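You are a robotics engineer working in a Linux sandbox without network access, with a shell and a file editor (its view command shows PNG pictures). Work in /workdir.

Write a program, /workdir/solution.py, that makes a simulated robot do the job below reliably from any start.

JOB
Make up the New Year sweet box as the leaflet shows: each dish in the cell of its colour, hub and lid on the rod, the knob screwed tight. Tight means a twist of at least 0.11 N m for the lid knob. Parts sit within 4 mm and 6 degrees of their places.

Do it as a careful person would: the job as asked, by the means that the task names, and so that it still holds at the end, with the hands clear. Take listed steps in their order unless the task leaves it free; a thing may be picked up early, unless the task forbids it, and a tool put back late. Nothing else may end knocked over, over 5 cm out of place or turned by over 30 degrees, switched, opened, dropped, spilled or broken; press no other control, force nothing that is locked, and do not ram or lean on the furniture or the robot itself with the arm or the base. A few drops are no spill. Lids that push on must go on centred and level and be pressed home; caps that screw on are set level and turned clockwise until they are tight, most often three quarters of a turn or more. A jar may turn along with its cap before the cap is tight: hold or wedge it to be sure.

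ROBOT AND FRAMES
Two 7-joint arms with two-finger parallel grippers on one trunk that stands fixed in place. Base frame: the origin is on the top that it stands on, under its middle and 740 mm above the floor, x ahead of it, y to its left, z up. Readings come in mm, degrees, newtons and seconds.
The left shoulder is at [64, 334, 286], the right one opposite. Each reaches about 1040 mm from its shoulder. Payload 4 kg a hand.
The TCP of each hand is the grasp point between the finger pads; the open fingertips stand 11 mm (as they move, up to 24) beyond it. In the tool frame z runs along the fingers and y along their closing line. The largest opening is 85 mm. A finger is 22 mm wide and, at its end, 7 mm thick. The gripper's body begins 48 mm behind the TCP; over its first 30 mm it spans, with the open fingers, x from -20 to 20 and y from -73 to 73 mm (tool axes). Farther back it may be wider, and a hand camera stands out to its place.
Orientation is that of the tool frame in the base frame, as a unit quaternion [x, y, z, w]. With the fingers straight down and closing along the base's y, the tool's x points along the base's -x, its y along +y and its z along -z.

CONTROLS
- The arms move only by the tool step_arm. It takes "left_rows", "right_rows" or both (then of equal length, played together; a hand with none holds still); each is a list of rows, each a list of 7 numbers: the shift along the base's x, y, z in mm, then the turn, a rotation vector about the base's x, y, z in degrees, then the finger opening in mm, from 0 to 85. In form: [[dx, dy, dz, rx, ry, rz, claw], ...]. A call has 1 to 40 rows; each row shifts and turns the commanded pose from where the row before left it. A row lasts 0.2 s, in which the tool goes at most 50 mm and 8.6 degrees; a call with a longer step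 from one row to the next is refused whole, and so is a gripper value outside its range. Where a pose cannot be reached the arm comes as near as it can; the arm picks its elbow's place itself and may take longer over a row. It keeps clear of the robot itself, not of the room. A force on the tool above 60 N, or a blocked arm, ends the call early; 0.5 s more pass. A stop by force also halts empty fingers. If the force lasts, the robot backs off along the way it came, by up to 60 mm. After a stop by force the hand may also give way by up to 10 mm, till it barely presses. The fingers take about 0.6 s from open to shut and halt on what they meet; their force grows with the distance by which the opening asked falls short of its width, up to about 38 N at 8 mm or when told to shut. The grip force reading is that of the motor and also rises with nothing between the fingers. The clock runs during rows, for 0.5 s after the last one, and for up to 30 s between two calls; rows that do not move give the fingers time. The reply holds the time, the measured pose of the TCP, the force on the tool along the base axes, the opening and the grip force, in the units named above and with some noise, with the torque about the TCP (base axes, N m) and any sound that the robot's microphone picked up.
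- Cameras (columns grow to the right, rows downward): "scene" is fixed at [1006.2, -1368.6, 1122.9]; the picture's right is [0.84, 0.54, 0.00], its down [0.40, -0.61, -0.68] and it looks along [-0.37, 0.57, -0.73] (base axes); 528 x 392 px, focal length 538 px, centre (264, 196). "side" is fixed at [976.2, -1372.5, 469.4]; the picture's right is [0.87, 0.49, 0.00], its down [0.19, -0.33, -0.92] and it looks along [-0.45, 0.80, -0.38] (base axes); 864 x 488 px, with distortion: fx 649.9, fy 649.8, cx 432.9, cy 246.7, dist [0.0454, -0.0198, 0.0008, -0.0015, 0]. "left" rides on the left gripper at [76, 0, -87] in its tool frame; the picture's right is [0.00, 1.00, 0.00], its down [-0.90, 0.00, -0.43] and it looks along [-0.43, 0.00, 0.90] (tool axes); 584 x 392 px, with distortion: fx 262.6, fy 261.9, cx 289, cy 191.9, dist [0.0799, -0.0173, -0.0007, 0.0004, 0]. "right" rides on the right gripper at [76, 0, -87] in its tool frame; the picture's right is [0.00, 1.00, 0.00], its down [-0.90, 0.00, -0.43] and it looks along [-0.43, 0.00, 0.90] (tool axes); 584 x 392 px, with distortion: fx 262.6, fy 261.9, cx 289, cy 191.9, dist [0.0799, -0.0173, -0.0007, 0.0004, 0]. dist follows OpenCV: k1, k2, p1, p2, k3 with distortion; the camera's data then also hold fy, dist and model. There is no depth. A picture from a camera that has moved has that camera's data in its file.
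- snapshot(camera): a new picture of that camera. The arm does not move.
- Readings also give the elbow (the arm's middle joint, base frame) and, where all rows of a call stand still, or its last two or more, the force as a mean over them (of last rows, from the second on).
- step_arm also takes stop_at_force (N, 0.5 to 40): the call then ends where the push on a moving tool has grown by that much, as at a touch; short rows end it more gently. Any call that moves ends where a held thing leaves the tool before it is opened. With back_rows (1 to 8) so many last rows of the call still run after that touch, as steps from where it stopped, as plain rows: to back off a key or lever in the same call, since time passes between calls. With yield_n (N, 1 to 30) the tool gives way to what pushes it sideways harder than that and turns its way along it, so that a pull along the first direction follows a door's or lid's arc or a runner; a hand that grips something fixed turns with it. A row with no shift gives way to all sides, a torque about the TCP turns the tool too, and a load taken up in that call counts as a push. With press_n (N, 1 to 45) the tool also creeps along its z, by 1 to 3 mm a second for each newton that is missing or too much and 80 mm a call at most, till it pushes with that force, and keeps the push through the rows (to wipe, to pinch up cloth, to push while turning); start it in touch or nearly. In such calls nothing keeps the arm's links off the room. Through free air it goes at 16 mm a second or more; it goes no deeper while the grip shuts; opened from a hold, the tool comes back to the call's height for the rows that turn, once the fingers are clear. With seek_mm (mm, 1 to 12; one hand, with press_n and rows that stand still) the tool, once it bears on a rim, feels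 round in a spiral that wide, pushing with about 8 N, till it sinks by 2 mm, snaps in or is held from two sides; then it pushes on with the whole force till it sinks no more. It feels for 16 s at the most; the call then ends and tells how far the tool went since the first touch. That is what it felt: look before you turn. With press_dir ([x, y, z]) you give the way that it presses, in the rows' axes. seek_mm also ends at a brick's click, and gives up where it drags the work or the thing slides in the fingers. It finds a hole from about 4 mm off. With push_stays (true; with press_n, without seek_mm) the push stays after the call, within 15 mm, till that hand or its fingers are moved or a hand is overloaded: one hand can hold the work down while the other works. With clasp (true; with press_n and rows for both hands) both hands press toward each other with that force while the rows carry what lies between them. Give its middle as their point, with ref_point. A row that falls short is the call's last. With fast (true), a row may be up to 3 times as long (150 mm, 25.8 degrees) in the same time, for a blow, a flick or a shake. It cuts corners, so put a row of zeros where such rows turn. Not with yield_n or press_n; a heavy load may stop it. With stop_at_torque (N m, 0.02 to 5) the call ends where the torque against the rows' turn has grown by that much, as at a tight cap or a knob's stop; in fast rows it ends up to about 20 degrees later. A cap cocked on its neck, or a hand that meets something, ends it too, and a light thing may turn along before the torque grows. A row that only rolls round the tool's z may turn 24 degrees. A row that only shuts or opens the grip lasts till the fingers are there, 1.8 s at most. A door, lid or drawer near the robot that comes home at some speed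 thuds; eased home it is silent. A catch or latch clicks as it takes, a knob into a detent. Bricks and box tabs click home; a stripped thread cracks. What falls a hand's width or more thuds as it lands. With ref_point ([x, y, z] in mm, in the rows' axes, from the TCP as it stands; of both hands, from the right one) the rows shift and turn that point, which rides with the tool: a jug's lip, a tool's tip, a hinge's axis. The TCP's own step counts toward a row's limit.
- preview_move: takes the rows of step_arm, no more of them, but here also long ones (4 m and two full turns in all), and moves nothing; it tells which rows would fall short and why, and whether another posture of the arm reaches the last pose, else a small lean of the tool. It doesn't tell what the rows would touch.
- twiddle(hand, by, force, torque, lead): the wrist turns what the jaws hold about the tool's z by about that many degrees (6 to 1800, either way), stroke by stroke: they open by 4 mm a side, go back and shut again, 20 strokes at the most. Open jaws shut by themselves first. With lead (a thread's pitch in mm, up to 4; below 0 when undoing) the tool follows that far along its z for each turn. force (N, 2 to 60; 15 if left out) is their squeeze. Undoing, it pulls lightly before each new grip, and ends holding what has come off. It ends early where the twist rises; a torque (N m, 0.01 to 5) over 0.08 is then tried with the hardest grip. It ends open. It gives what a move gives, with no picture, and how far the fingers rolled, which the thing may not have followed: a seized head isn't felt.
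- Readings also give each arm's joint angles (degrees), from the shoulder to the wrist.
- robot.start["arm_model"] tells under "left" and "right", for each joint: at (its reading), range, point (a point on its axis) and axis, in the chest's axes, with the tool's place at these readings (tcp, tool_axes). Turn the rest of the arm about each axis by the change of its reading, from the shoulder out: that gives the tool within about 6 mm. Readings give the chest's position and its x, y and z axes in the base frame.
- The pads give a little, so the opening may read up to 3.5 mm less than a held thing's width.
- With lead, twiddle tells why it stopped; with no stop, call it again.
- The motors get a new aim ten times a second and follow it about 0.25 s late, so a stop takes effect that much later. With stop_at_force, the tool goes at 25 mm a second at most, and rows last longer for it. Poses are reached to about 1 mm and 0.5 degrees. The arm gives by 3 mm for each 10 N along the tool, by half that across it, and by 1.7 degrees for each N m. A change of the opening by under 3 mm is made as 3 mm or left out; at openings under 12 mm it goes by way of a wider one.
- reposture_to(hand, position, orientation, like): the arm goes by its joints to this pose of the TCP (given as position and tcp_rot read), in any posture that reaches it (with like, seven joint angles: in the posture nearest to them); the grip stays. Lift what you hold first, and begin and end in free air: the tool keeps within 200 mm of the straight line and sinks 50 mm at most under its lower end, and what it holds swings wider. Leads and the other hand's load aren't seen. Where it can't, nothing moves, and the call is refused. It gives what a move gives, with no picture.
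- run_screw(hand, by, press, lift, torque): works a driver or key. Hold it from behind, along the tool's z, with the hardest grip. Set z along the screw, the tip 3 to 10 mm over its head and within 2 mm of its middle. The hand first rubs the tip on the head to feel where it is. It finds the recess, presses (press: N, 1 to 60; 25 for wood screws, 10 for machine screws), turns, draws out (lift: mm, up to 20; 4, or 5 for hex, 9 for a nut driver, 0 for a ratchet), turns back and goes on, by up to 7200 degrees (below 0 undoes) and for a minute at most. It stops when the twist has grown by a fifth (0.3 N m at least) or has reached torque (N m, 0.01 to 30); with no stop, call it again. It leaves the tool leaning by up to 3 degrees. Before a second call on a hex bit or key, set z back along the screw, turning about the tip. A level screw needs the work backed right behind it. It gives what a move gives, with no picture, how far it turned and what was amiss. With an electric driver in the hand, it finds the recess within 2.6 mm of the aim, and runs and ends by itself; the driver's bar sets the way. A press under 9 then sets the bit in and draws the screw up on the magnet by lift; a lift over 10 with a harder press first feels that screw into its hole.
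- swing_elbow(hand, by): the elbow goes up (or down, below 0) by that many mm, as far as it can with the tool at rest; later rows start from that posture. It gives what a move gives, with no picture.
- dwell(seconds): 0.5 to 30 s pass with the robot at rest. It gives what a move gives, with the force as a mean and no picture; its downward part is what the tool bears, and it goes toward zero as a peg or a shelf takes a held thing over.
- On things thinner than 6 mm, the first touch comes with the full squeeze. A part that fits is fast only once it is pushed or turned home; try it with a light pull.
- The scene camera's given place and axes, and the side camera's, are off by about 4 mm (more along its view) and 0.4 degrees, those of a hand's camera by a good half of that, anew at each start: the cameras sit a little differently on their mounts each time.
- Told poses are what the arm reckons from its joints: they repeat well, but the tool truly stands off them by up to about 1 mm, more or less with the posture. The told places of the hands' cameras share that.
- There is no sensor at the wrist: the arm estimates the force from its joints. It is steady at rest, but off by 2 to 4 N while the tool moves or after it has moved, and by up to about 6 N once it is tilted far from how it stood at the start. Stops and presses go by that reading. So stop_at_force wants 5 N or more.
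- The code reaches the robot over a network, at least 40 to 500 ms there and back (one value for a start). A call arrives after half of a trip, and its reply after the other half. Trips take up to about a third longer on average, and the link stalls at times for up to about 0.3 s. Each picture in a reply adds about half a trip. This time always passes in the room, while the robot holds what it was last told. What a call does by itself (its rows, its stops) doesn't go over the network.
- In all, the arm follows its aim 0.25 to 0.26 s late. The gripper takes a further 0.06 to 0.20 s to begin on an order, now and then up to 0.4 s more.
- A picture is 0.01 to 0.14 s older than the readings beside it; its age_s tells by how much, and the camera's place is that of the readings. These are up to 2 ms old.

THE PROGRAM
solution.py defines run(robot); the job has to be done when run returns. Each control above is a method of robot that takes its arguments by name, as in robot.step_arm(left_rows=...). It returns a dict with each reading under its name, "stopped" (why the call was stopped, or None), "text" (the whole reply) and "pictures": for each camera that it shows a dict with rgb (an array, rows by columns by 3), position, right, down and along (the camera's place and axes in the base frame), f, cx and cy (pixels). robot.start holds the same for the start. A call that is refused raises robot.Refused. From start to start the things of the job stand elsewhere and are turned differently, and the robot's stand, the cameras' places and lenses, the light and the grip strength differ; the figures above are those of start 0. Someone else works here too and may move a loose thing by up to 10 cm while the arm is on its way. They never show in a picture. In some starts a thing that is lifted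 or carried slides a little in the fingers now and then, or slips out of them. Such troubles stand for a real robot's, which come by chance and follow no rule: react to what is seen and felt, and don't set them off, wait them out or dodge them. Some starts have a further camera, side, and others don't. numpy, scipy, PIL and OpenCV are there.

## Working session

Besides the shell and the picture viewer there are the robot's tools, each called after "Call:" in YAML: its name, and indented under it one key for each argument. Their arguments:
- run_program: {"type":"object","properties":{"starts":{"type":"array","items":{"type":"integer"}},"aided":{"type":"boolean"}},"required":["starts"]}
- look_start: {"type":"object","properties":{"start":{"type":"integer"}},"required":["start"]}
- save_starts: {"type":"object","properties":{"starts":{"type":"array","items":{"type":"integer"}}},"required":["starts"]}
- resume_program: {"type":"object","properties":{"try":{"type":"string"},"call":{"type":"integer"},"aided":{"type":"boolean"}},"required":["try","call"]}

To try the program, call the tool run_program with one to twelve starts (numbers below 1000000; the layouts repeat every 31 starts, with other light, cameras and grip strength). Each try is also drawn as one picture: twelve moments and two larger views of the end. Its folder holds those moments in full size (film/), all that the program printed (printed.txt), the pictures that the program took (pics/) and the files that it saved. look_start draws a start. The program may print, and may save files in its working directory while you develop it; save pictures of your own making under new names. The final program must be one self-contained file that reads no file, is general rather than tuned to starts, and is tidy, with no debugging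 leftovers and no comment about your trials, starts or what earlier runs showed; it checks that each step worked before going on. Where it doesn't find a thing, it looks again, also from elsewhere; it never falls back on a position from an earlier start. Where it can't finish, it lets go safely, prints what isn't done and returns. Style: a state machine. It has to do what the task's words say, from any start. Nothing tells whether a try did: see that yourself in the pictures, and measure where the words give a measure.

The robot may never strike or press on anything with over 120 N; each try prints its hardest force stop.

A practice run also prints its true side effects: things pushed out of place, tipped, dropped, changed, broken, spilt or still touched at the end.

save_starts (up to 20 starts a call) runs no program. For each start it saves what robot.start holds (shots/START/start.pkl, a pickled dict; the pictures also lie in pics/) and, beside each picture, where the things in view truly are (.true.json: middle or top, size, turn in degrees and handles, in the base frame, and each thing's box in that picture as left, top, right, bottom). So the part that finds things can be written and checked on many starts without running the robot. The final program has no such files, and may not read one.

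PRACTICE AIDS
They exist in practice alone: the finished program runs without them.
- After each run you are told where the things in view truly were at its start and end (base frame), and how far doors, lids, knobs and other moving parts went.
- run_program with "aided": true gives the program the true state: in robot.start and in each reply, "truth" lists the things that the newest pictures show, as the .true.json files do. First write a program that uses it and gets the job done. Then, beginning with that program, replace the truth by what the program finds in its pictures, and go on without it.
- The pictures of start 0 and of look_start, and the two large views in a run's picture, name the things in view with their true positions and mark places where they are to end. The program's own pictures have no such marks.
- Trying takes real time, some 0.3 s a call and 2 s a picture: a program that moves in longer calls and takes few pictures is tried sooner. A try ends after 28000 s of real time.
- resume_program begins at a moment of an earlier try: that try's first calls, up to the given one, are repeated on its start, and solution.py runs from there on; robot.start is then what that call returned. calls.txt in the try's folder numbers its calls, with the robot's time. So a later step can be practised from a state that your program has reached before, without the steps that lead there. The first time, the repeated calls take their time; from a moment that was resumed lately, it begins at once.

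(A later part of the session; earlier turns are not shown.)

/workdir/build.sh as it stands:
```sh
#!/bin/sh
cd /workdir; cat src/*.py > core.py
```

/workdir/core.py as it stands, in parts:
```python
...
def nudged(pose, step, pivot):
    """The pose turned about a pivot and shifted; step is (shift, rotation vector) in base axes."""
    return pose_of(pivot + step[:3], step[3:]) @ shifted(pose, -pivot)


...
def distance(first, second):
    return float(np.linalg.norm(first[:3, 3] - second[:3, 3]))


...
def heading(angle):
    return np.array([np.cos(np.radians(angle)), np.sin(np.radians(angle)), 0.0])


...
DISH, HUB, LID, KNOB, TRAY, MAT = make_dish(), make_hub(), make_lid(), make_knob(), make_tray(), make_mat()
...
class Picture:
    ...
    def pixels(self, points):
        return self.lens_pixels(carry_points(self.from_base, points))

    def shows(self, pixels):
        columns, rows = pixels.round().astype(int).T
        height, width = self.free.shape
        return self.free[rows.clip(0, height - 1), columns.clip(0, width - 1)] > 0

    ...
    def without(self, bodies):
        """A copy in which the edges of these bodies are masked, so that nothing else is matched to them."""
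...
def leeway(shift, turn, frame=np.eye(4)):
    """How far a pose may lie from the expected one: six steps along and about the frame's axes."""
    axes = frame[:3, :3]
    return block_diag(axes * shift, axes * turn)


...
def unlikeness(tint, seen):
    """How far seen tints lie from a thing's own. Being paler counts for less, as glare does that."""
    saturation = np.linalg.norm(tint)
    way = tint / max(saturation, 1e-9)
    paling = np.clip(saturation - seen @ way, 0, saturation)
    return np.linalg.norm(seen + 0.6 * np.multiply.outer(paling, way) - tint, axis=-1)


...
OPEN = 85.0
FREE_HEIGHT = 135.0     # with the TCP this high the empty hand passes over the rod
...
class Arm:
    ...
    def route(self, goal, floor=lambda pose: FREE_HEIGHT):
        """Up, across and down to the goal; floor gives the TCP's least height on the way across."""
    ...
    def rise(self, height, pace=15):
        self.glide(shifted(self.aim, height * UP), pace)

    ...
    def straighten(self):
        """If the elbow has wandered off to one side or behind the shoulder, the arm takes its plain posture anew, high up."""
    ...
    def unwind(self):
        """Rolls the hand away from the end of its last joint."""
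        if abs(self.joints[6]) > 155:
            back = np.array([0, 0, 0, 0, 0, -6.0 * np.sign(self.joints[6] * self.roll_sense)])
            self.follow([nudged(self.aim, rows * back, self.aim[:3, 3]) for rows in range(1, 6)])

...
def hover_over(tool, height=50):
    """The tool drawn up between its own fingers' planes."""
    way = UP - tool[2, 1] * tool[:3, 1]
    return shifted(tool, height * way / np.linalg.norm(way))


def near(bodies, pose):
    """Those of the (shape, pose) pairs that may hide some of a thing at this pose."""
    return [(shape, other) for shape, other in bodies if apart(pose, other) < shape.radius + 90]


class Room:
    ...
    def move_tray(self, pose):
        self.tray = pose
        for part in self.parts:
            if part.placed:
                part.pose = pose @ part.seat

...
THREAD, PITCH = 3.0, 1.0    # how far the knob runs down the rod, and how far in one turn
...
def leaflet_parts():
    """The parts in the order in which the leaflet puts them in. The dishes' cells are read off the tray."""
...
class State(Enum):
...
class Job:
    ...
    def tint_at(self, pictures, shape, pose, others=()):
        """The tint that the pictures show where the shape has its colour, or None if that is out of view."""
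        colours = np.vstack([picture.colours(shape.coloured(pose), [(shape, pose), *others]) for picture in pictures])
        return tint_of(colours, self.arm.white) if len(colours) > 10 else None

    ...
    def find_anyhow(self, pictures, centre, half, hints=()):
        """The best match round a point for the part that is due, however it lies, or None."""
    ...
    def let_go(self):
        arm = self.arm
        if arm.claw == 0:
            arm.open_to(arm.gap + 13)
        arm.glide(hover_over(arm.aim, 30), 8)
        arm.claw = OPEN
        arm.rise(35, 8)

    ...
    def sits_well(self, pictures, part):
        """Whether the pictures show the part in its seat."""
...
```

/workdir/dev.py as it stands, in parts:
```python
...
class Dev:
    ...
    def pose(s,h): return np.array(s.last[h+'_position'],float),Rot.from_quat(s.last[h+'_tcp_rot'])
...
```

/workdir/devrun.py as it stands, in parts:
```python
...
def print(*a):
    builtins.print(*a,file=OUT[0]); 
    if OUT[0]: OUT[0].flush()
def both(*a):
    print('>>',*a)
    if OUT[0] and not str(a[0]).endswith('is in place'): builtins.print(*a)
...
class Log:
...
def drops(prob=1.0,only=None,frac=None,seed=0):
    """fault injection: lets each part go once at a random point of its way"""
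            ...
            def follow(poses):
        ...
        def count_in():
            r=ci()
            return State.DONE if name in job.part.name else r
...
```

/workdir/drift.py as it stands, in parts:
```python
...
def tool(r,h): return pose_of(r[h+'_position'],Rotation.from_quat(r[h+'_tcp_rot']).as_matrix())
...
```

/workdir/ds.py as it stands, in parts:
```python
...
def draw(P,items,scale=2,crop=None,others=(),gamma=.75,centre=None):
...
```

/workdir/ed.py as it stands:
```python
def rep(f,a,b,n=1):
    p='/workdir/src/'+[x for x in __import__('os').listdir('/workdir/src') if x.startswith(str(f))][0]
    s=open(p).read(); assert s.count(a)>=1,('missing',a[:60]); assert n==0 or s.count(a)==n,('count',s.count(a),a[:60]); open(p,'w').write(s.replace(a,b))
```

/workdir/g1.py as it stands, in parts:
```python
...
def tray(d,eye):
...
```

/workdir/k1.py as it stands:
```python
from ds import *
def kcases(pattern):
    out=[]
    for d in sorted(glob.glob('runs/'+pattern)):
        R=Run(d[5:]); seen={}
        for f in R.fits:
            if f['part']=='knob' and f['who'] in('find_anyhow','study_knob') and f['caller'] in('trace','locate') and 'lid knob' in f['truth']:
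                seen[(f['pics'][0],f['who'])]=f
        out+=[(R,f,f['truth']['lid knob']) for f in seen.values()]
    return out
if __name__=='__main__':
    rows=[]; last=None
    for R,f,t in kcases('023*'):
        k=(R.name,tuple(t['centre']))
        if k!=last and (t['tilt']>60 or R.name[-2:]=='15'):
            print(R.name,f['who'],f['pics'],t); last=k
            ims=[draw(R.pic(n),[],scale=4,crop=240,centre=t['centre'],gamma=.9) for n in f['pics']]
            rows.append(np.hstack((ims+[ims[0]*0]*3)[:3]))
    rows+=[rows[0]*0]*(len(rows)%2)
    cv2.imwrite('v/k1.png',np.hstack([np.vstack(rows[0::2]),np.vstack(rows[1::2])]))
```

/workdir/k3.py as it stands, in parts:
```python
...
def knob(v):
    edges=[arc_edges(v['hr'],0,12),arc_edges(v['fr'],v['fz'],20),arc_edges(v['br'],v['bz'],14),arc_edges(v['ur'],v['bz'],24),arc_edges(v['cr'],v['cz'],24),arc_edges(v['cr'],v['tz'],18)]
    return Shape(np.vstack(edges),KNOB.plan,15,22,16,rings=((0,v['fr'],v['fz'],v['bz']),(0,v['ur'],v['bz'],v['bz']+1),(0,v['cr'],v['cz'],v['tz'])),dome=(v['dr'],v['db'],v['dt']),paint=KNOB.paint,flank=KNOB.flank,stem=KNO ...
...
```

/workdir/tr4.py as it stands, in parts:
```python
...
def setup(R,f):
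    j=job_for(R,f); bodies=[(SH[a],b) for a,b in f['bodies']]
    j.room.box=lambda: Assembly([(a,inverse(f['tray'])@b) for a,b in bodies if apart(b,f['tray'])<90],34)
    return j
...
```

```bash
cd /workdir; cat > k8.py <<'E'
from k3 import *
import sys
sys.argv=sys.argv[:1]+['none']
from tr4 import setup
def work(i):
    R,f,t=C[i]; j=setup(R,f); P=[R.pic(n) for n in f['pics']]
    seat=f['tray']@j.part.seat; boxed=[(m,j.room.tray@s) for m,s in j.room.box().members]; Q=[p.without(boxed) for p in P]
    s='%s %s in seat %s '%(R.name,f['pics'],np.linalg.norm(seat[:2,3]-t['centre'][:2])<3)
    for X in (Q,P):
        m=fit(X,KNOB,[seat],leeway((1,1,.3),.1),near(boxed,seat)); m2=fit(X,KNOB,[seat],LOOSE,near(boxed,seat),tries=16); seen=j.tint_at(P,KNOB,m.pose,near(boxed,seat))
        s+='| %.2f n %d ev %d; loose %.2f ev %d d %.0f '%(m.merit,m.count,m.evidence,m2.merit,m2.evidence,distance(m2.pose,seat))
    return s+'miss %s'%(seen is not None and round(unlikeness(j.part.tint,seen),2))
C=[c for c in kcases('024*')+kcases('023*') if c[1]['who']=='find_anyhow' and c[0].pic(c[1]['pics'][0]).shows(c[0].pic(c[1]['pics'][0]).pixels(c[1]['tray'][None,:3,3]+90*UP))[0]]
if __name__=='__main__':
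    for r in Pool(2).imap(work,range(len(C))): print(r)
    R,f,t=[c for c in C if c[0].name=='024_start17'][0]; seat=f['tray']@leaflet_parts()[-1].seat
    cv2.imwrite('v/k8.png',np.hstack([draw(R.pic(n),[(KNOB,seat)],scale=4,crop=420) for n in f['pics']]))
E
python k8.py
```

```text
024_start14 [335, 338, 342] in seat False | 0.17 n 71 ev -9; loose 0.25 ev -3 d 4 | 0.21 n 96 ev -9; loose 0.30 ev 0 d 8 miss 0.42
024_start14 [345, 348, 351] in seat False | 0.19 n 90 ev -9; loose 0.21 ev -8 d 5 | 0.24 n 158 ev -9; loose 0.34 ev 6 d 7 miss 0.48
024_start14 [428, 431, 435] in seat False | 0.17 n 41 ev -5; loose 0.29 ev 0 d 2 | 0.26 n 75 ev -3; loose 0.36 ev 4 d 9 miss 0.48
024_start14 [466, 469, 473] in seat False | 0.14 n 41 ev -6; loose 0.24 ev -2 d 9 | 0.21 n 67 ev -6; loose 0.30 ev 0 d 12 miss 0.48
024_start14 [506, 509, 512] in seat False | 0.14 n 57 ev -9; loose 0.25 ev -3 d 11 | 0.20 n 103 ev -10; loose 0.31 ev 0 d 6 miss 0.47
024_start16 [303, 306] in seat False | 0.32 n 83 ev 1; loose 0.30 ev 0 d 4 | 0.30 n 108 ev 0; loose 0.34 ev 3 d 8 miss 0.44
024_start17 [280, 283, 286] in seat True | 0.55 n 90 ev 22; loose 0.61 ev 27 d 1 | 0.59 n 146 ev 42; loose 0.68 ev 53 d 1 miss 0.08
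024_start17 [317, 320, 323] in seat True | 0.57 n 80 ev 21; loose 0.59 ev 23 d 1 | 0.56 n 127 ev 32; loose 0.59 ev 37 d 1 miss 0.08
024_start17 [344, 347, 351] in seat True | 0.55 n 31 ev 7; loose 0.58 ev 9 d 1 | 0.56 n 57 ev 14; loose 0.64 ev 18 d 2 miss 0.14
024_start17 [372, 375, 378] in seat True | 0.56 n 75 ev 19; loose 0.56 ev 19 d 1 | 0.52 n 103 ev 22; loose 0.55 ev 25 d 2 miss 0.09
024_start17 [399, 402, 405] in seat True | 0.52 n 74 ev 16; loose 0.53 ev 17 d 1 | 0.56 n 107 ev 27; loose 0.57 ev 28 d 2 miss 0.08
024_start17 [408, 411, 414] in seat True | 0.58 n 82 ev 23; loose 0.58 ev 23 d 1 | 0.58 n 126 ev 35; loose 0.59 ev 36 d 1 miss 0.09
024_start17 [447, 450, 453] in seat True | 0.54 n 83 ev 19; loose 0.54 ev 20 d 0 | 0.55 n 128 ev 32; loose 0.55 ev 32 d 0 miss 0.09
024_start17 [474, 477, 480] in seat True | 0.55 n 85 ev 21; loose 0.56 ev 23 d 1 | 0.56 n 168 ev 43; loose 0.56 ev 44 d 1 miss 0.11
024_start17 [512, 515, 521] in seat True | 0.54 n 49 ev 11; loose 0.65 ev 17 d 2 | 0.58 n 87 ev 24; loose 0.66 ev 30 d 1 miss 0.08
024_start18 [285, 288] in seat False | 0.11 n 54 ev -10; loose 0.27 ev -1 d 9 | 0.33 n 88 ev 2; loose 0.38 ev 7 d 2 miss 0.09
024_start20 [372, 375, 378] in seat True | 0.59 n 77 ev 21; loose 0.60 ev 21 d 1 | 0.62 n 148 ev 47; loose 0.66 ev 52 d 1 miss 0.07
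024_start20 [399, 402, 406] in seat True | 0.67 n 97 ev 35; loose 0.68 ev 36 d 1 | 0.68 n 161 ev 60; loose 0.69 ev 62 d 1 miss 0.07
024_start27 [314, 317, 320] in seat True | 0.60 n 71 ev 21; loose 0.65 ev 23 d 1 | 0.68 n 147 ev 55; loose 0.70 ev 58 d 1 miss 0.06
024_start27 [398, 401, 404] in seat True | 0.69 n 109 ev 42; loose 0.70 ev 44 d 0 | 0.68 n 175 ev 66; loose 0.69 ev 66 d 1 miss 0.1
023_start11 [343, 346, 351] in seat False | 0.15 n 38 ev -5; loose 0.21 ev -3 d 8 | 0.24 n 65 ev -3; loose 0.32 ev 1 d 3 miss 0.49
023_start11 [411, 414, 417] in seat False | 0.17 n 62 ev -8; loose 0.26 ev -2 d 7 | 0.22 n 95 ev -7; loose 0.29 ev 0 d 11 miss 0.38
023_start11 [438, 441, 444] in seat False | 0.14 n 38 ev -6; loose 0.30 ev 0 d 5 | 0.21 n 57 ev -5; loose 0.31 ev 0 d 5 miss 0.39
023_start11 [509, 512, 515] in seat False | 0.22 n 65 ev -5; loose 0.26 ev -2 d 9 | 0.26 n 94 ev -3; loose 0.30 ev 0 d 2 miss 0.39
023_start11 [570, 573, 576] in seat False | 0.19 n 58 ev -6; loose 0.20 ev -5 d 9 | 0.23 n 95 ev -6; loose 0.26 ev -3 d 3 miss 0.32
023_start14 [410, 413, 416] in seat False | 0.22 n 97 ev -7; loose 0.22 ev -7 d 4 | 0.27 n 150 ev -3; loose 0.27 ev -5 d 3 miss 0.44
023_start14 [505, 508, 511] in seat False | 0.16 n 68 ev -9; loose 0.19 ev -9 d 9 | 0.28 n 147 ev -2; loose 0.27 ev -3 d 3 miss 0.42
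023_start27 [377, 380, 383] in seat False | 0.25 n 77 ev -3; loose 0.28 ev -1 d 7 | 0.25 n 115 ev -5; loose 0.32 ev 1 d 7 miss 0.45
023_start27 [635, 638, 641] in seat False | 0.26 n 71 ev -2; loose 0.30 ev 0 d 3 | 0.40 n 143 ev 14; loose 0.47 ev 24 d 3 miss 0.33
023_start27 [662, 665, 668] in seat False | 0.18 n 110 ev -12; loose 0.26 ev -4 d 3 | 0.25 n 170 ev -9; loose 0.32 ev 3 d 9 miss 0.4
023_start27 [690, 693, 696] in seat False | 0.23 n 80 ev -5; loose 0.27 ev -2 d 3 | 0.34 n 151 ev 6; loose 0.37 ev 10 d 11 miss 0.35
023_start27 [699, 702, 705] in seat False | 0.17 n 84 ev -10; loose 0.26 ev -2 d 10 | 0.27 n 132 ev -3; loose 0.32 ev 1 d 9 miss 0.5
023_start27 [708, 711, 714] in seat False | 0.20 n 67 ev -6; loose 0.21 ev -7 d 9 | 0.34 n 138 ev 6; loose 0.41 ev 14 d 3 miss 0.41
023_start27 [735, 738, 741] in seat False | 0.24 n 104 ev -6; loose 0.27 ev -3 d 3 | 0.29 n 167 ev -1; loose 0.31 ev 1 d 9 miss 0.34
023_start27 [744, 747, 750] in seat False | 0.21 n 76 ev -6; loose 0.27 ev -2 d 8 | 0.33 n 126 ev 3; loose 0.35 ev 6 d 4 miss 0.35
023_start27 [771, 774, 777] in seat False | 0.20 n 107 ev -10; loose 0.25 ev -5 d 10 | 0.25 n 168 ev -8; loose 0.37 ev 11 d 9 miss 0.35
```

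View /workdir/v/k8.png

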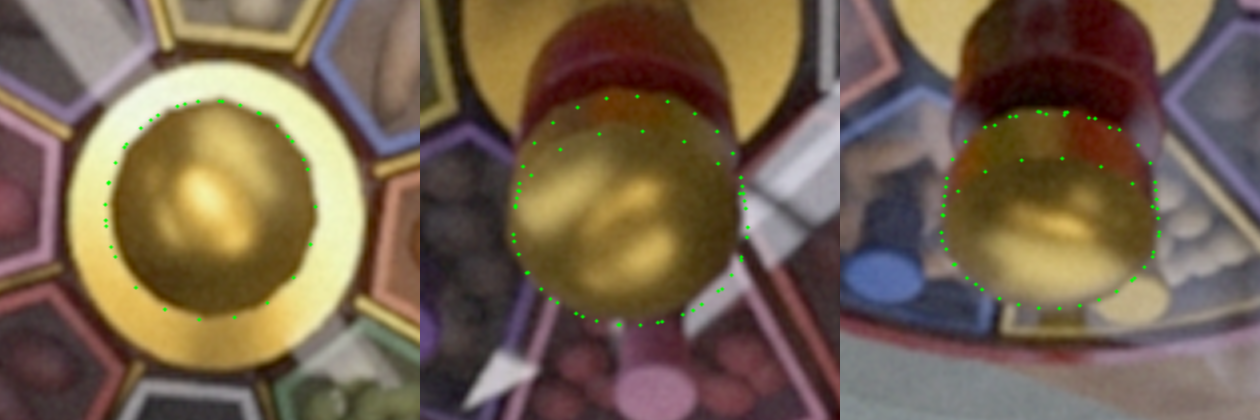

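```bash
cd /workdir; python - <<'E'
from ed import rep
rep(6,'''        best = self.find_anyhow(pictures, centre, 100, [part.pose, seat])
''','''        if shape is KNOB and self.sits_well(pictures, part):
            return self.count_in()
        best = self.find_anyhow(pictures, centre, 100, [part.pose, seat])
''')
E
./build.sh; cat >> devrun.py <<'E'


def upsets(names=('hub','haw','knob'),jam=True,seed=0):
    """fault injection: the believed tray pose is wrong (as if it had been moved); the knob seems to jam"""
    def tweak(job,L):
        rng=np.random.default_rng([seed,int(L.start['pictures']['scene']['rgb'].sum())]); done=set(); pk=job.pick
        def pick():
            r=pk(); n=[k for k in names if k in job.part.name and k not in done]
            if n and r is State.PLACE:
                done.add(n[0]); t=job.room.tray; d=rng.uniform(15,90)*heading(rng.uniform(0,360)); a=rng.uniform(-25,25)
                job.room.move_tray(nudged(t,np.r_[d,0,0,a],t[:3,3])); both('INJECT tray off by',d.round(),round(a))
            return r
        job.pick=pick
        if jam:
            for arm in (job.arm,job.idle):
                def twiddle(by,lead,torque,tw=arm.twiddle,count=[0]):
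                    count[0]+=1
                    if count[0]>2: return tw(by,lead,torque)
                    both('INJECT jam'); return tw(90,lead,torque)[0],True
                arm.twiddle=twiddle
    return tweak
E
cat > solution.py <<'E'
import sys
sys.path.insert(0,'/workdir')
import devrun
def run(robot):
    devrun.run(robot, devrun.upsets())
E
```

```text
(no output)
```

Call:
run_program:
  starts: [21,23,10]
  aided: true

```text
start 21: the program ran to its end; ended at 918 s after 430 calls; force stops 0; side effects: none; picture: runs/025_start21/film.png
truly, at the start (base frame, mm): red date dish middle [509.0, -828.0, 27.0], turned -13.0 degrees; melon seed dish middle [172.0, -393.0, 29.0], turned -58.0 degrees; green raisin dish middle [611.0, -358.0, 24.0], turned -84.0 degrees; kumquat dish middle [396.0, -673.0, 32.0], turned 109.0 degrees; peanut dish middle [271.0, -339.0, 32.0], turned -126.0 degrees; lotus seed dish middle [487.0, -391.0, 32.0], turned 129.0 degrees; dried plum dish middle [304.0, -527.0, 32.0], turned 58.0 degrees; haw candy dish middle [369.0, -271.0, 32.0], turned 74.0 degrees; centre hub middle [340.0, -408.0, 33.0], turned 30.0 degrees; sweet box lid middle [819.0, -731.0, 28.0], turned -112.0 degrees; lid knob middle [488.0, -716.0, 19.0], turned 65.0 degrees; sweet box leaflet middle [660.0, -132.0, 145.0], turned -47.0 degrees; end board middle [366.0, 83.0, 30.0], turned -45.0 degrees; end board middle [341.0, 58.0, 30.0], turned -45.0 degrees; back board middle [392.0, 109.0, 30.0], turned -45.0 degrees; labelled board middle [315.0, 33.0, 30.0], turned -45.0 degrees
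truly, at the end (base frame, mm): red date dish middle [530.0, -653.0, 38.0], turned -135.0 degrees; melon seed dish middle [578.0, -672.0, 38.0], turned -90.0 degrees; green raisin dish middle [624.0, -652.0, 38.0], turned -45.0 degrees; kumquat dish middle [645.0, -606.0, 38.0], turned 0.0 degrees; peanut dish middle [623.0, -559.0, 38.0], turned 45.0 degrees; lotus seed dish middle [578.0, -540.0, 38.0], turned 90.0 degrees; dried plum dish middle [531.0, -558.0, 38.0], turned 135.0 degrees; haw candy dish middle [512.0, -605.0, 38.0], turned 180.0 degrees; centre hub middle [577.0, -605.0, 39.0], turned 14.0 degrees; sweet box lid middle [578.0, -606.0, 62.0], turned -118.0 degrees; lid knob middle [577.0, -605.0, 96.0], turned -175.0 degrees; round sweet box middle [577.0, -605.0, 50.0], turned -45.0 degrees; sweet box board middle [553.0, -602.0, 4.0], turned -45.0 degrees; end board middle [341.0, 58.0, 30.0], turned -45.0 degrees; end board middle [366.0, 83.0, 30.0], turned -45.0 degrees; labelled board middle [315.0, 33.0, 30.0], turned -45.0 degrees
INJECT tray off by [ 8. 36.  0.] -9
place, hub: the tray is not where it was
INJECT tray off by [31. 14.  0.] 22
place, haw candy dish: the tray is not where it was
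pick, dried plum dish: the fingers shut to 0 mm, not 15
INJECT tray off by [ 18. -33.   0.] 25
place, knob: the tray is not where it was
INJECT jam
INJECT jam
screw, knob: the arm was held up on its way
END calls 430 pics 102 sim 918 real 1104 setbacks 5 tight True

start 23: the program ran to its end; ended at 862 s after 477 calls; force stops 0; side effects: none; picture: runs/025_start23/film.png
truly, at the start (base frame, mm): red date dish middle [434.0, -739.0, 28.0], turned 111.0 degrees; melon seed dish middle [170.0, -390.0, 29.0], turned -154.0 degrees; green raisin dish middle [566.0, -216.0, 24.0], turned -140.0 degrees; kumquat dish middle [356.0, -631.0, 32.0], turned -33.0 degrees; peanut dish middle [299.0, -479.0, 32.0], turned 52.0 degrees; lotus seed dish middle [571.0, -375.0, 30.0], turned 22.0 degrees; dried plum dish middle [432.0, -496.0, 32.0], turned 40.0 degrees; haw candy dish middle [355.0, -304.0, 32.0], turned 126.0 degrees; centre hub middle [381.0, -408.0, 33.0], turned 148.0 degrees; sweet box lid middle [819.0, -752.0, 28.0], turned -140.0 degrees; lid knob middle [503.0, -812.0, 11.0], turned 27.0 degrees; labelled board middle [315.0, 33.0, 30.0], turned -45.0 degrees; end board middle [341.0, 58.0, 30.0], turned -45.0 degrees; end board middle [366.0, 83.0, 30.0], turned -45.0 degrees; back board middle [392.0, 109.0, 30.0], turned -45.0 degrees; board rack middle [354.0, 71.0, 10.0], turned -45.0 degrees
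truly, at the end (base frame, mm): red date dish middle [531.0, -652.0, 38.0], turned -135.0 degrees; melon seed dish middle [577.0, -672.0, 38.0], turned -90.0 degrees; green raisin dish middle [624.0, -652.0, 38.0], turned -45.0 degrees; kumquat dish middle [643.0, -605.0, 38.0], turned 0.0 degrees; peanut dish middle [624.0, -558.0, 38.0], turned 45.0 degrees; lotus seed dish middle [578.0, -539.0, 38.0], turned 90.0 degrees; dried plum dish middle [531.0, -558.0, 38.0], turned 135.0 degrees; haw candy dish middle [511.0, -605.0, 38.0], turned -180.0 degrees; centre hub middle [577.0, -605.0, 39.0], turned 108.0 degrees; sweet box lid middle [578.0, -605.0, 62.0], turned -153.0 degrees; lid knob middle [577.0, -605.0, 96.0], turned -153.0 degrees; round sweet box middle [577.0, -605.0, 50.0], turned -45.0 degrees; sweet box board middle [552.0, -602.0, 4.0], turned -45.0 degrees; labelled board middle [315.0, 33.0, 30.0], turned -45.0 degrees; end board middle [341.0, 58.0, 30.0], turned -45.0 degrees; end board middle [366.0, 83.0, 30.0], turned -45.0 degrees
INJECT tray off by [-28.  18.   0.] -22
place, hub: the tray is not where it was
place, hub: it slipped out of the fingers
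   TRACE hub true [477.0, -424.0, 33.0] tilt 0 (208 from tray) -> err [-1. -1. -1.] tilt 1
INJECT tray off by [-60. -67.   0.] -13
place, haw candy dish: the tray is not where it was
INJECT tray off by [-55. -25.   0.] -24
place, knob: the tray is not where it was
INJECT jam
INJECT jam
the knob has not run down the thread
unscrew, knob: the arm was held up on its way
screw, knob: the arm was held up on its way
screw, knob: the arm was held up on its way
screw, knob: the arm was held up on its way
screw, knob: the arm was held up on its way
screw, knob: the arm was held up on its way
screw, knob: the arm was held up on its way
screw, knob: the arm was held up on its way
screw, knob: the arm was held up on its way
the hand could not be lifted clear: the arm was held up on its way
not done: the knob is not screwed tight
END calls 477 pics 105 sim 862 real 1046 setbacks 16 tight False

start 10: the program ran to its end; ended at 877 s after 467 calls; force stops 0; side effects: none; picture: runs/025_start10/film.png
truly, at the start (base frame, mm): red date dish middle [286.0, -233.0, 32.0], turned 178.0 degrees; melon seed dish middle [439.0, -497.0, 29.0], turned -80.0 degrees; green raisin dish middle [186.0, -331.0, 32.0], turned -177.0 degrees; kumquat dish middle [386.0, -233.0, 32.0], turned -172.0 degrees; peanut dish middle [286.0, -429.0, 32.0], turned 174.0 degrees; lotus seed dish middle [99.0, -213.0, 29.0], turned -21.0 degrees; dried plum dish middle [386.0, -331.0, 32.0], turned 173.0 degrees; haw candy dish middle [145.0, -453.0, 32.0], turned 127.0 degrees; centre hub middle [468.0, -104.0, 30.0], turned -120.0 degrees; sweet box lid middle [250.0, 198.0, 28.0], turned 90.0 degrees; lid knob middle [408.0, 10.0, 19.0], turned 6.0 degrees; round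 sweet box middle [270.0, -64.0, 50.0], turned 90.0 degrees; sweet box board middle [285.0, -84.0, 4.0], turned 90.0 degrees; bag tray middle [145.0, -675.0, 22.0], turned 90.0 degrees
truly, at the end (base frame, mm): red date dish middle [335.0, -65.0, 38.0], turned -1.0 degrees; melon seed dish middle [315.0, -19.0, 38.0], turned 45.0 degrees; green raisin dish middle [269.0, 2.0, 38.0], turned 90.0 degrees; kumquat dish middle [224.0, -19.0, 38.0], turned 135.0 degrees; peanut dish middle [204.0, -65.0, 38.0], turned 180.0 degrees; lotus seed dish middle [223.0, -112.0, 38.0], turned -135.0 degrees; dried plum dish middle [269.0, -131.0, 38.0], turned -90.0 degrees; haw candy dish middle [316.0, -111.0, 38.0], turned -45.0 degrees; centre hub middle [269.0, -65.0, 39.0], turned -101.0 degrees; sweet box lid middle [269.0, -65.0, 62.0], turned 71.0 degrees; lid knob middle [270.0, -64.0, 96.0], turned 165.0 degrees; round sweet box middle [270.0, -64.0, 50.0], turned 90.0 degrees; sweet box board middle [285.0, -84.0, 4.0], turned 90.0 degrees; spice box middle [355.0, 467.0, 35.0], turned 87.0 degrees; tea box middle [365.0, 570.0, 38.0], turned 96.0 degrees; sesame paste jar middle [235.0, 470.0, 33.0], turned 94.0 degrees
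INJECT tray off by [  5. -27.   0.] -20
place, hub: the tray is not where it was
INJECT tray off by [ 20. -63.   0.] -12
place, haw candy dish: the tray is not where it was
INJECT tray off by [35. 58.  0.] 0
place, knob: the tray is not where it was
INJECT jam
INJECT jam
the knob has not run down the thread
unscrew, knob: the arm was held up on its way
screw, knob: the arm was held up on its way
screw, knob: the arm was held up on its way
screw, knob: the arm was held up on its way
screw, knob: the arm was held up on its way
screw, knob: the arm was held up on its way
screw, knob: the arm was held up on its way
screw, knob: the arm was held up on its way
screw, knob: the arm was held up on its way
the hand could not be lifted clear: the arm was held up on its way
not done: the knob is not screwed tight
END calls 467 pics 104 sim 877 real 1036 setbacks 15 tight False
```

```bash
cd /workdir; for r in 025_start21 025_start23 025_start10; do echo $r; sed -n '/== screw/,$p' runs/$r/verbose.txt | head -24 | cut -c1-330; done; echo; sed -n '/== screw/,$p' runs/024_start18/verbose.txt | cut -c1-330
```

```text
025_start21
== screw  (call 411, 878s, real 1043)
   #412 882s step[8] r [577.5, -605.4, 148.9] gap 84.8 F [-0.3, -0.1, 0.1] q [-15, 46, 27, 70, -21, 69, 14] 
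      fit follow_tray TRAY [413] (577.9 -605.4 8.5) yaw 0.2 tilt 0.1 q 0.61 n 1277 m 0.60 moved 0.6/0.1 | true round  d [ 0.9 -0.4  0.5] tilt 0
   #414 884s step[4] r [577.7, -605.4, 136.0] gap 51.7 F [1.4, -0.9, -0.2] q [-14, 48, 28, 70, -22, 68, 15] 
   #415 886s step[6] r [577.9, -604.8, 113.4] gap 51.7 F [-0.4, -1.3, 0.3] q [-14, 49, 28, 71, -23, 65, 15] 
   #416 888s step[2] r [578.1, -605.0, 113.9] gap 51.7 F [-0.2, -1.2, 0.4] q [-14, 49, 28, 71, -23, 65, 15] 
>> INJECT jam
   #417 895s twid[0] r [578.1, -605.1, 113.2] gap 44.4 F [1.4, -1.1, -0.3] q [-9, 52, 40, 72, -33, 68, -68] ['fingers rolled: 90.0', 'strokes: 2']
>> INJECT jam
   #418 903s twid[0] r [577.8, -605.0, 112.9] gap 44.4 F [-1.4, 0.9, -0.5] q [-4, 55, 53, 72, -43, 73, -152] ['fingers rolled: 90.0', 'strokes: 2']
   #419 905s step[6] r [577.9, -605.0, 143.1] gap 44.4 F [0.7, 0.6, -0.6] q [-4, 53, 53, 70, -42, 76, -153] 
   #420 908s step[7] r [578.0, -605.3, 178.1] gap 85.3 F [0.9, -0.2, -0.7] q [-4, 51, 54, 67, -40, 80, -155] 
   #422 preview right hand would fall short: row 5, 6, 7 (row 5: joint 7 at its end (1 is at the shoulder); short by 1.0 mm and 4.0 degrees; another posture of the arm reaches the last p
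   #423 preview right hand would fall short: row 6, 7, 8 (row 6: joint 7 at its end (1 is at the shoulder); short by 2.0 mm and 5.0 degrees; another posture of the arm reaches the last p
   #424 preview right hand would fall short: row 5, 6, 7 (row 5: joint 7 at its end (1 is at the shoulder); short by 2.0 mm and 3.0 degrees; another posture of the arm reaches the last p
   #425 preview right hand would fall short: row 5, 6, 7, 8, 9, 10, 11 (row 5: joint 7 at its end (1 is at the shoulder); short by 1.0 mm and 5.0 degrees; another posture of the arm reac
   #427 913s step[13] r [578.1, -606.0, 191.0] gap 85.3 F [-0.4, 0.0, -0.5] q [16, 50, 73, 89, -50, 58, -175] 
      fit knob_is_down KNOB [421, 428] (578.2 -605.2 83.9) yaw 0.2 tilt 0.1 q 0.72 n 108 m 0.65 moved 0.4/0.0 | true lid kn d [ 1.2 -0.2 -1.1] tilt 0
   #429 916s step[13] r [550.8, -591.3, 233.6] gap 85.3 F [-0.6, 1.0, -0.8] q [7, 81, 128, 80, -88, 118, -175] ['right hand out of reach, approached as far as the arm can: row 6 (row 6: joint 6, 7 at its end (1 is at the shoulder); short by 13.0 mm and 4.0 degrees)']
   #430 918s step[3] r [550.8, -591.5, 234.0] gap 85.3 F [-0.5, 1.2, -0.5] q [7, 81, 128, 80, -88, 118, -175] 
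>> screw, knob: the arm was held up on its way
== recover knob (call 430, 918s, real 1104)
>> END calls 430 pics 102 sim 918 real 1104 setbacks 5 tight True
025_start23
== screw  (call 440, 805s, real 970)
   #441 811s step[22] r [576.8, -605.9, 148.3] gap 84.9 F [0.5, -1.2, 1.2] q [-42, 49, -30, 67, 24, 70, -15] 
      fit follow_tray TRAY [442] (577.1 -606.4 8.4) yaw -0.1 tilt 0.2 q 0.66 n 1278 m 0.65 moved 0.7/0.2 | true round  d [ 0.  -1.2  0.4] tilt 0
   #443 813s step[4] r [577.1, -606.7, 135.6] gap 51.9 F [-0.4, -0.7, 1.9] q [-42, 50, -30, 68, 24, 68, -15] 
   #444 815s step[6] r [577.2, -606.5, 112.9] gap 51.9 F [1.3, -1.4, 0.8] q [-42, 51, -28, 70, 24, 65, -16] 
   #445 816s step[2] r [577.1, -606.5, 113.2] gap 51.9 F [1.4, -1.5, 0.9] q [-42, 51, -28, 70, 24, 65, -16] 
>> INJECT jam
   #446 823s twid[0] r [576.6, -606.5, 113.4] gap 44.4 F [-0.3, -2.1, 0.4] q [-25, 47, 7, 71, -6, 62, -86] ['fingers rolled: 90.0', 'strokes: 2']
>> INJECT jam
   #447 830s twid[0] r [576.8, -605.9, 113.3] gap 44.4 F [1.0, -1.4, 0.8] q [-10, 50, 36, 72, -30, 67, -160] ['fingers rolled: 90.0', 'strokes: 2']
   #448 832s step[6] r [576.5, -606.0, 143.4] gap 44.4 F [0.6, -1.7, 0.0] q [-10, 49, 37, 70, -29, 70, -161] 
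   #449 834s step[7] r [576.6, -606.2, 178.1] gap 85.2 F [0.6, -0.4, -0.8] q [-10, 47, 38, 67, -28, 75, -162] 
   #451 preview right hand would fall short: row 5, 6, 7 (row 5: joint 7 at its end (1 is at the shoulder); short by 2.0 mm and 3.0 degrees; another posture of the arm reaches the last p
   #452 preview right hand would fall short: row 6, 7, 8 (row 6: joint 7 at its end (1 is at the shoulder); short by 2.0 mm and 5.0 degrees; another posture of the arm reaches the last p
   #453 preview right hand would fall short: row 5, 6, 7 (row 5: joint 7 at its end (1 is at the shoulder); short by 1.0 mm and 3.0 degrees; another posture of the arm reaches the last p
   #454 preview right hand would fall short: row 5, 6, 7, 8, 9, 10, 11 (row 5: joint 7 at its end (1 is at the shoulder); short by 1.0 mm and 5.0 degrees; another posture of the arm reac
   #456 838s step[13] r [577.6, -606.4, 190.5] gap 85.2 F [1.0, -1.1, -1.1] q [16, 49, 72, 89, -49, 57, -176] 
      fit knob_is_down KNOB [450, 457] (576.6 -606.5 85.0) yaw -0.1 tilt 0.2 q 0.71 n 108 m 0.64 moved 1.2/0.0 | true lid kn d [-0.5 -1.5 -0. ] tilt 0
>> the knob has not run down the thread
== unscrew knob (call 457, 838s, real 1025)
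   #458 840s step[29] r [577.2, -606.2, 186.3] gap 85.2 F [1.5, -1.8, 2.3] q [14, 83, 119, 85, -86, 101, -176] ['right hand out of reach, approached as far as the arm can: row 5 (row 5: joint 7 at its end (1 is at the shoulder); short by 2.0 mm and 7.0 degrees)']
   #459 841s step[3] r [577.1, -606.1, 186.6] gap 85.2 F [1.3, -1.8, 2.3] q [14, 83, 119, 85, -86, 101, -176] 
>> unscrew, knob: the arm was held up on its way
== recover knob (call 459, 841s, real 1028)
025_start10
== screw  (call 430, 814s, real 956)
   #431 819s step[17] r [268.6, -65.0, 149.4] gap 85.3 F [-0.5, 0.6, 0.2] q [19, 23, -42, 119, 21, 46, -22] 
      fit follow_tray TRAY [432] (268.9 -65.1 8.9) yaw 0.3 tilt 0.2 q 0.58 n 1256 m 0.57 moved 1.0/0.2 | true round  d [-1.1 -1.   0.9] tilt 0
   #433 821s step[4] r [268.5, -64.9, 136.5] gap 51.2 F [-0.5, 0.7, 0.7] q [21, 24, -40, 120, 22, 44, -23] 
   #434 823s step[6] r [268.9, -65.7, 114.3] gap 51.2 F [0.3, 1.3, 1.1] q [23, 26, -38, 122, 25, 39, -26] 
   #435 824s step[2] r [269.0, -65.6, 114.6] gap 51.2 F [0.2, 1.3, 1.0] q [23, 26, -38, 122, 25, 39, -26] 
>> INJECT jam
   #436 832s twid[0] r [268.7, -64.1, 113.6] gap 42.4 F [0.3, -0.4, 0.5] q [48, 22, -5, 122, 3, 36, -93] ['fingers rolled: 90.0', 'strokes: 2']
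>> INJECT jam
   #437 839s twid[0] r [270.3, -64.1, 113.2] gap 42.4 F [-1.5, 0.2, -0.8] q [70, 22, 24, 123, -16, 37, -164] ['fingers rolled: 90.0', 'strokes: 2']
   #438 841s step[6] r [269.9, -64.4, 143.9] gap 42.4 F [-1.4, 0.1, -1.7] q [72, 18, 26, 121, -12, 43, -166] 
   #439 843s step[7] r [270.1, -64.7, 178.7] gap 84.8 F [-0.6, 0.3, 0.1] q [74, 14, 28, 118, -9, 49, -170] 
   #441 preview right hand would fall short: row 6, 7, 8, 9 (row 6: the arm would meet the robot's body; short by 2.0 mm and 12.0 degrees; another posture of the arm reaches the last pos
   #442 preview right hand would fall short: row 6, 7 (row 6: the arm would meet the robot's body; short by 2.0 mm and 10.0 degrees; another posture of the arm reaches the last pose)
   #443 preview right hand would fall short: row 5, 6, 7, 8, 9, 10, 11, 12, 13, 14 (row 5: the arm would meet the robot's body; short by 0.0 mm and 4.0 degrees; another posture of the ar
   #444 preview right hand would fall short: row 6, 7, 8, 9 (row 6: the arm would meet the robot's body; short by 3.0 mm and 13.0 degrees; another posture of the arm reaches the last pos
   #446 850s step[24] r [355.3, -111.1, 124.7] gap 84.8 F [-3.0, -0.4, 1.1] q [46, 61, 60, 94, -55, 110, -175] 
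      fit knob_is_down KNOB [440, 447] (269.0 -64.9 84.9) yaw 0.3 tilt 0.2 q 0.66 n 108 m 0.59 moved 0.4/0.0 | true lid kn d [-1.  -0.9 -0.1] tilt 0
>> the knob has not run down the thread
== unscrew knob (call 447, 850s, real 1012)
   #448 853s step[26] r [337.2, -101.2, 136.9] gap 84.8 F [-1.5, 0.7, -0.5] q [58, 67, 88, 113, -67, 118, -175] ['right hand out of reach, approached as far as the arm can: row 7 (row 7: joint 6, 7 at its end (1 is at the shoulder); short by 6.0 mm and 6.0 degrees)']
   #449 854s step[3] r [337.3, -101.3, 137.0] gap 84.8 F [-1.6, 0.6, -0.4] q [58, 67, 88, 113, -67, 117, -175] 
>> unscrew, knob: the arm was held up on its way
== recover knob (call 449, 854s, real 1016)

== screw  (call 371, 802s, real 1123)
   #372 807s step[17] r [579.9, -605.9, 149.6] gap 85.2 F [0.9, 0.7, 2.2] q [-28, 45, -1, 68, 1, 67, 0] 
      fit follow_tray TRAY [373] (580.0 -606.2 8.5) yaw 0.1 tilt 0.3 q 0.63 n 1288 m 0.63 moved 0.7/0.3 | true round  d [ 2.8 -1.2  0.5] tilt 0
   #374 809s step[4] r [580.3, -606.3, 136.1] gap 52.0 F [1.1, 1.4, 2.5] q [-28, 46, -1, 69, 1, 65, 0] 
   #375 811s step[6] r [579.9, -606.5, 113.8] gap 52.0 F [0.6, 1.6, 1.8] q [-28, 48, 0, 70, 1, 62, 0] 
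   #376 812s step[2] r [579.8, -606.4, 113.6] gap 52.0 F [0.4, 1.7, 1.6] q [-28, 48, 0, 70, 1, 62, 0] 
   #377 861s twid[0] r [578.0, -606.7, 113.3] gap 43.9 F [1.9, 0.4, 1.1] q [-7, 53, 45, 72, -38, 70, -155] ['fingers rolled: 720.0', 'strokes: 5']
   #378 901s twid[0] r [578.2, -606.3, 112.2] gap 43.9 F [0.6, -0.6, 1.2] q [-12, 50, 34, 72, -29, 66, -112] ['fingers rolled: 332.0', 'strokes: 4', 'stopped: the twist at the wrist rose to the torque asked for']
   #379 913s twid[0] r [578.1, -606.3, 112.2] gap 43.6 F [0.2, 0.3, -0.1] q [-11, 50, 35, 72, -30, 66, -114] ['fingers rolled: 1.0', 'strokes: 2', 'stopped: the twist at the wrist rose to the torque asked for']
   #380 915s step[6] r [577.8, -606.6, 142.4] gap 43.6 F [0.4, 1.3, -1.2] q [-11, 48, 36, 70, -29, 70, -115] 
   #381 917s step[7] r [578.4, -607.0, 177.3] gap 85.2 F [-0.5, 0.2, -0.3] q [-11, 47, 37, 67, -28, 75, -117] 
   #382 919s step[10] r [518.1, -574.5, 286.1] gap 85.2 F [-1.0, -0.4, 0.3] q [-8, 32, 37, 71, -19, 82, -106] 
>> the box is made up and its knob is tight
>> END calls 382 pics 90 sim 919 real 1367 setbacks 2 tight True
```

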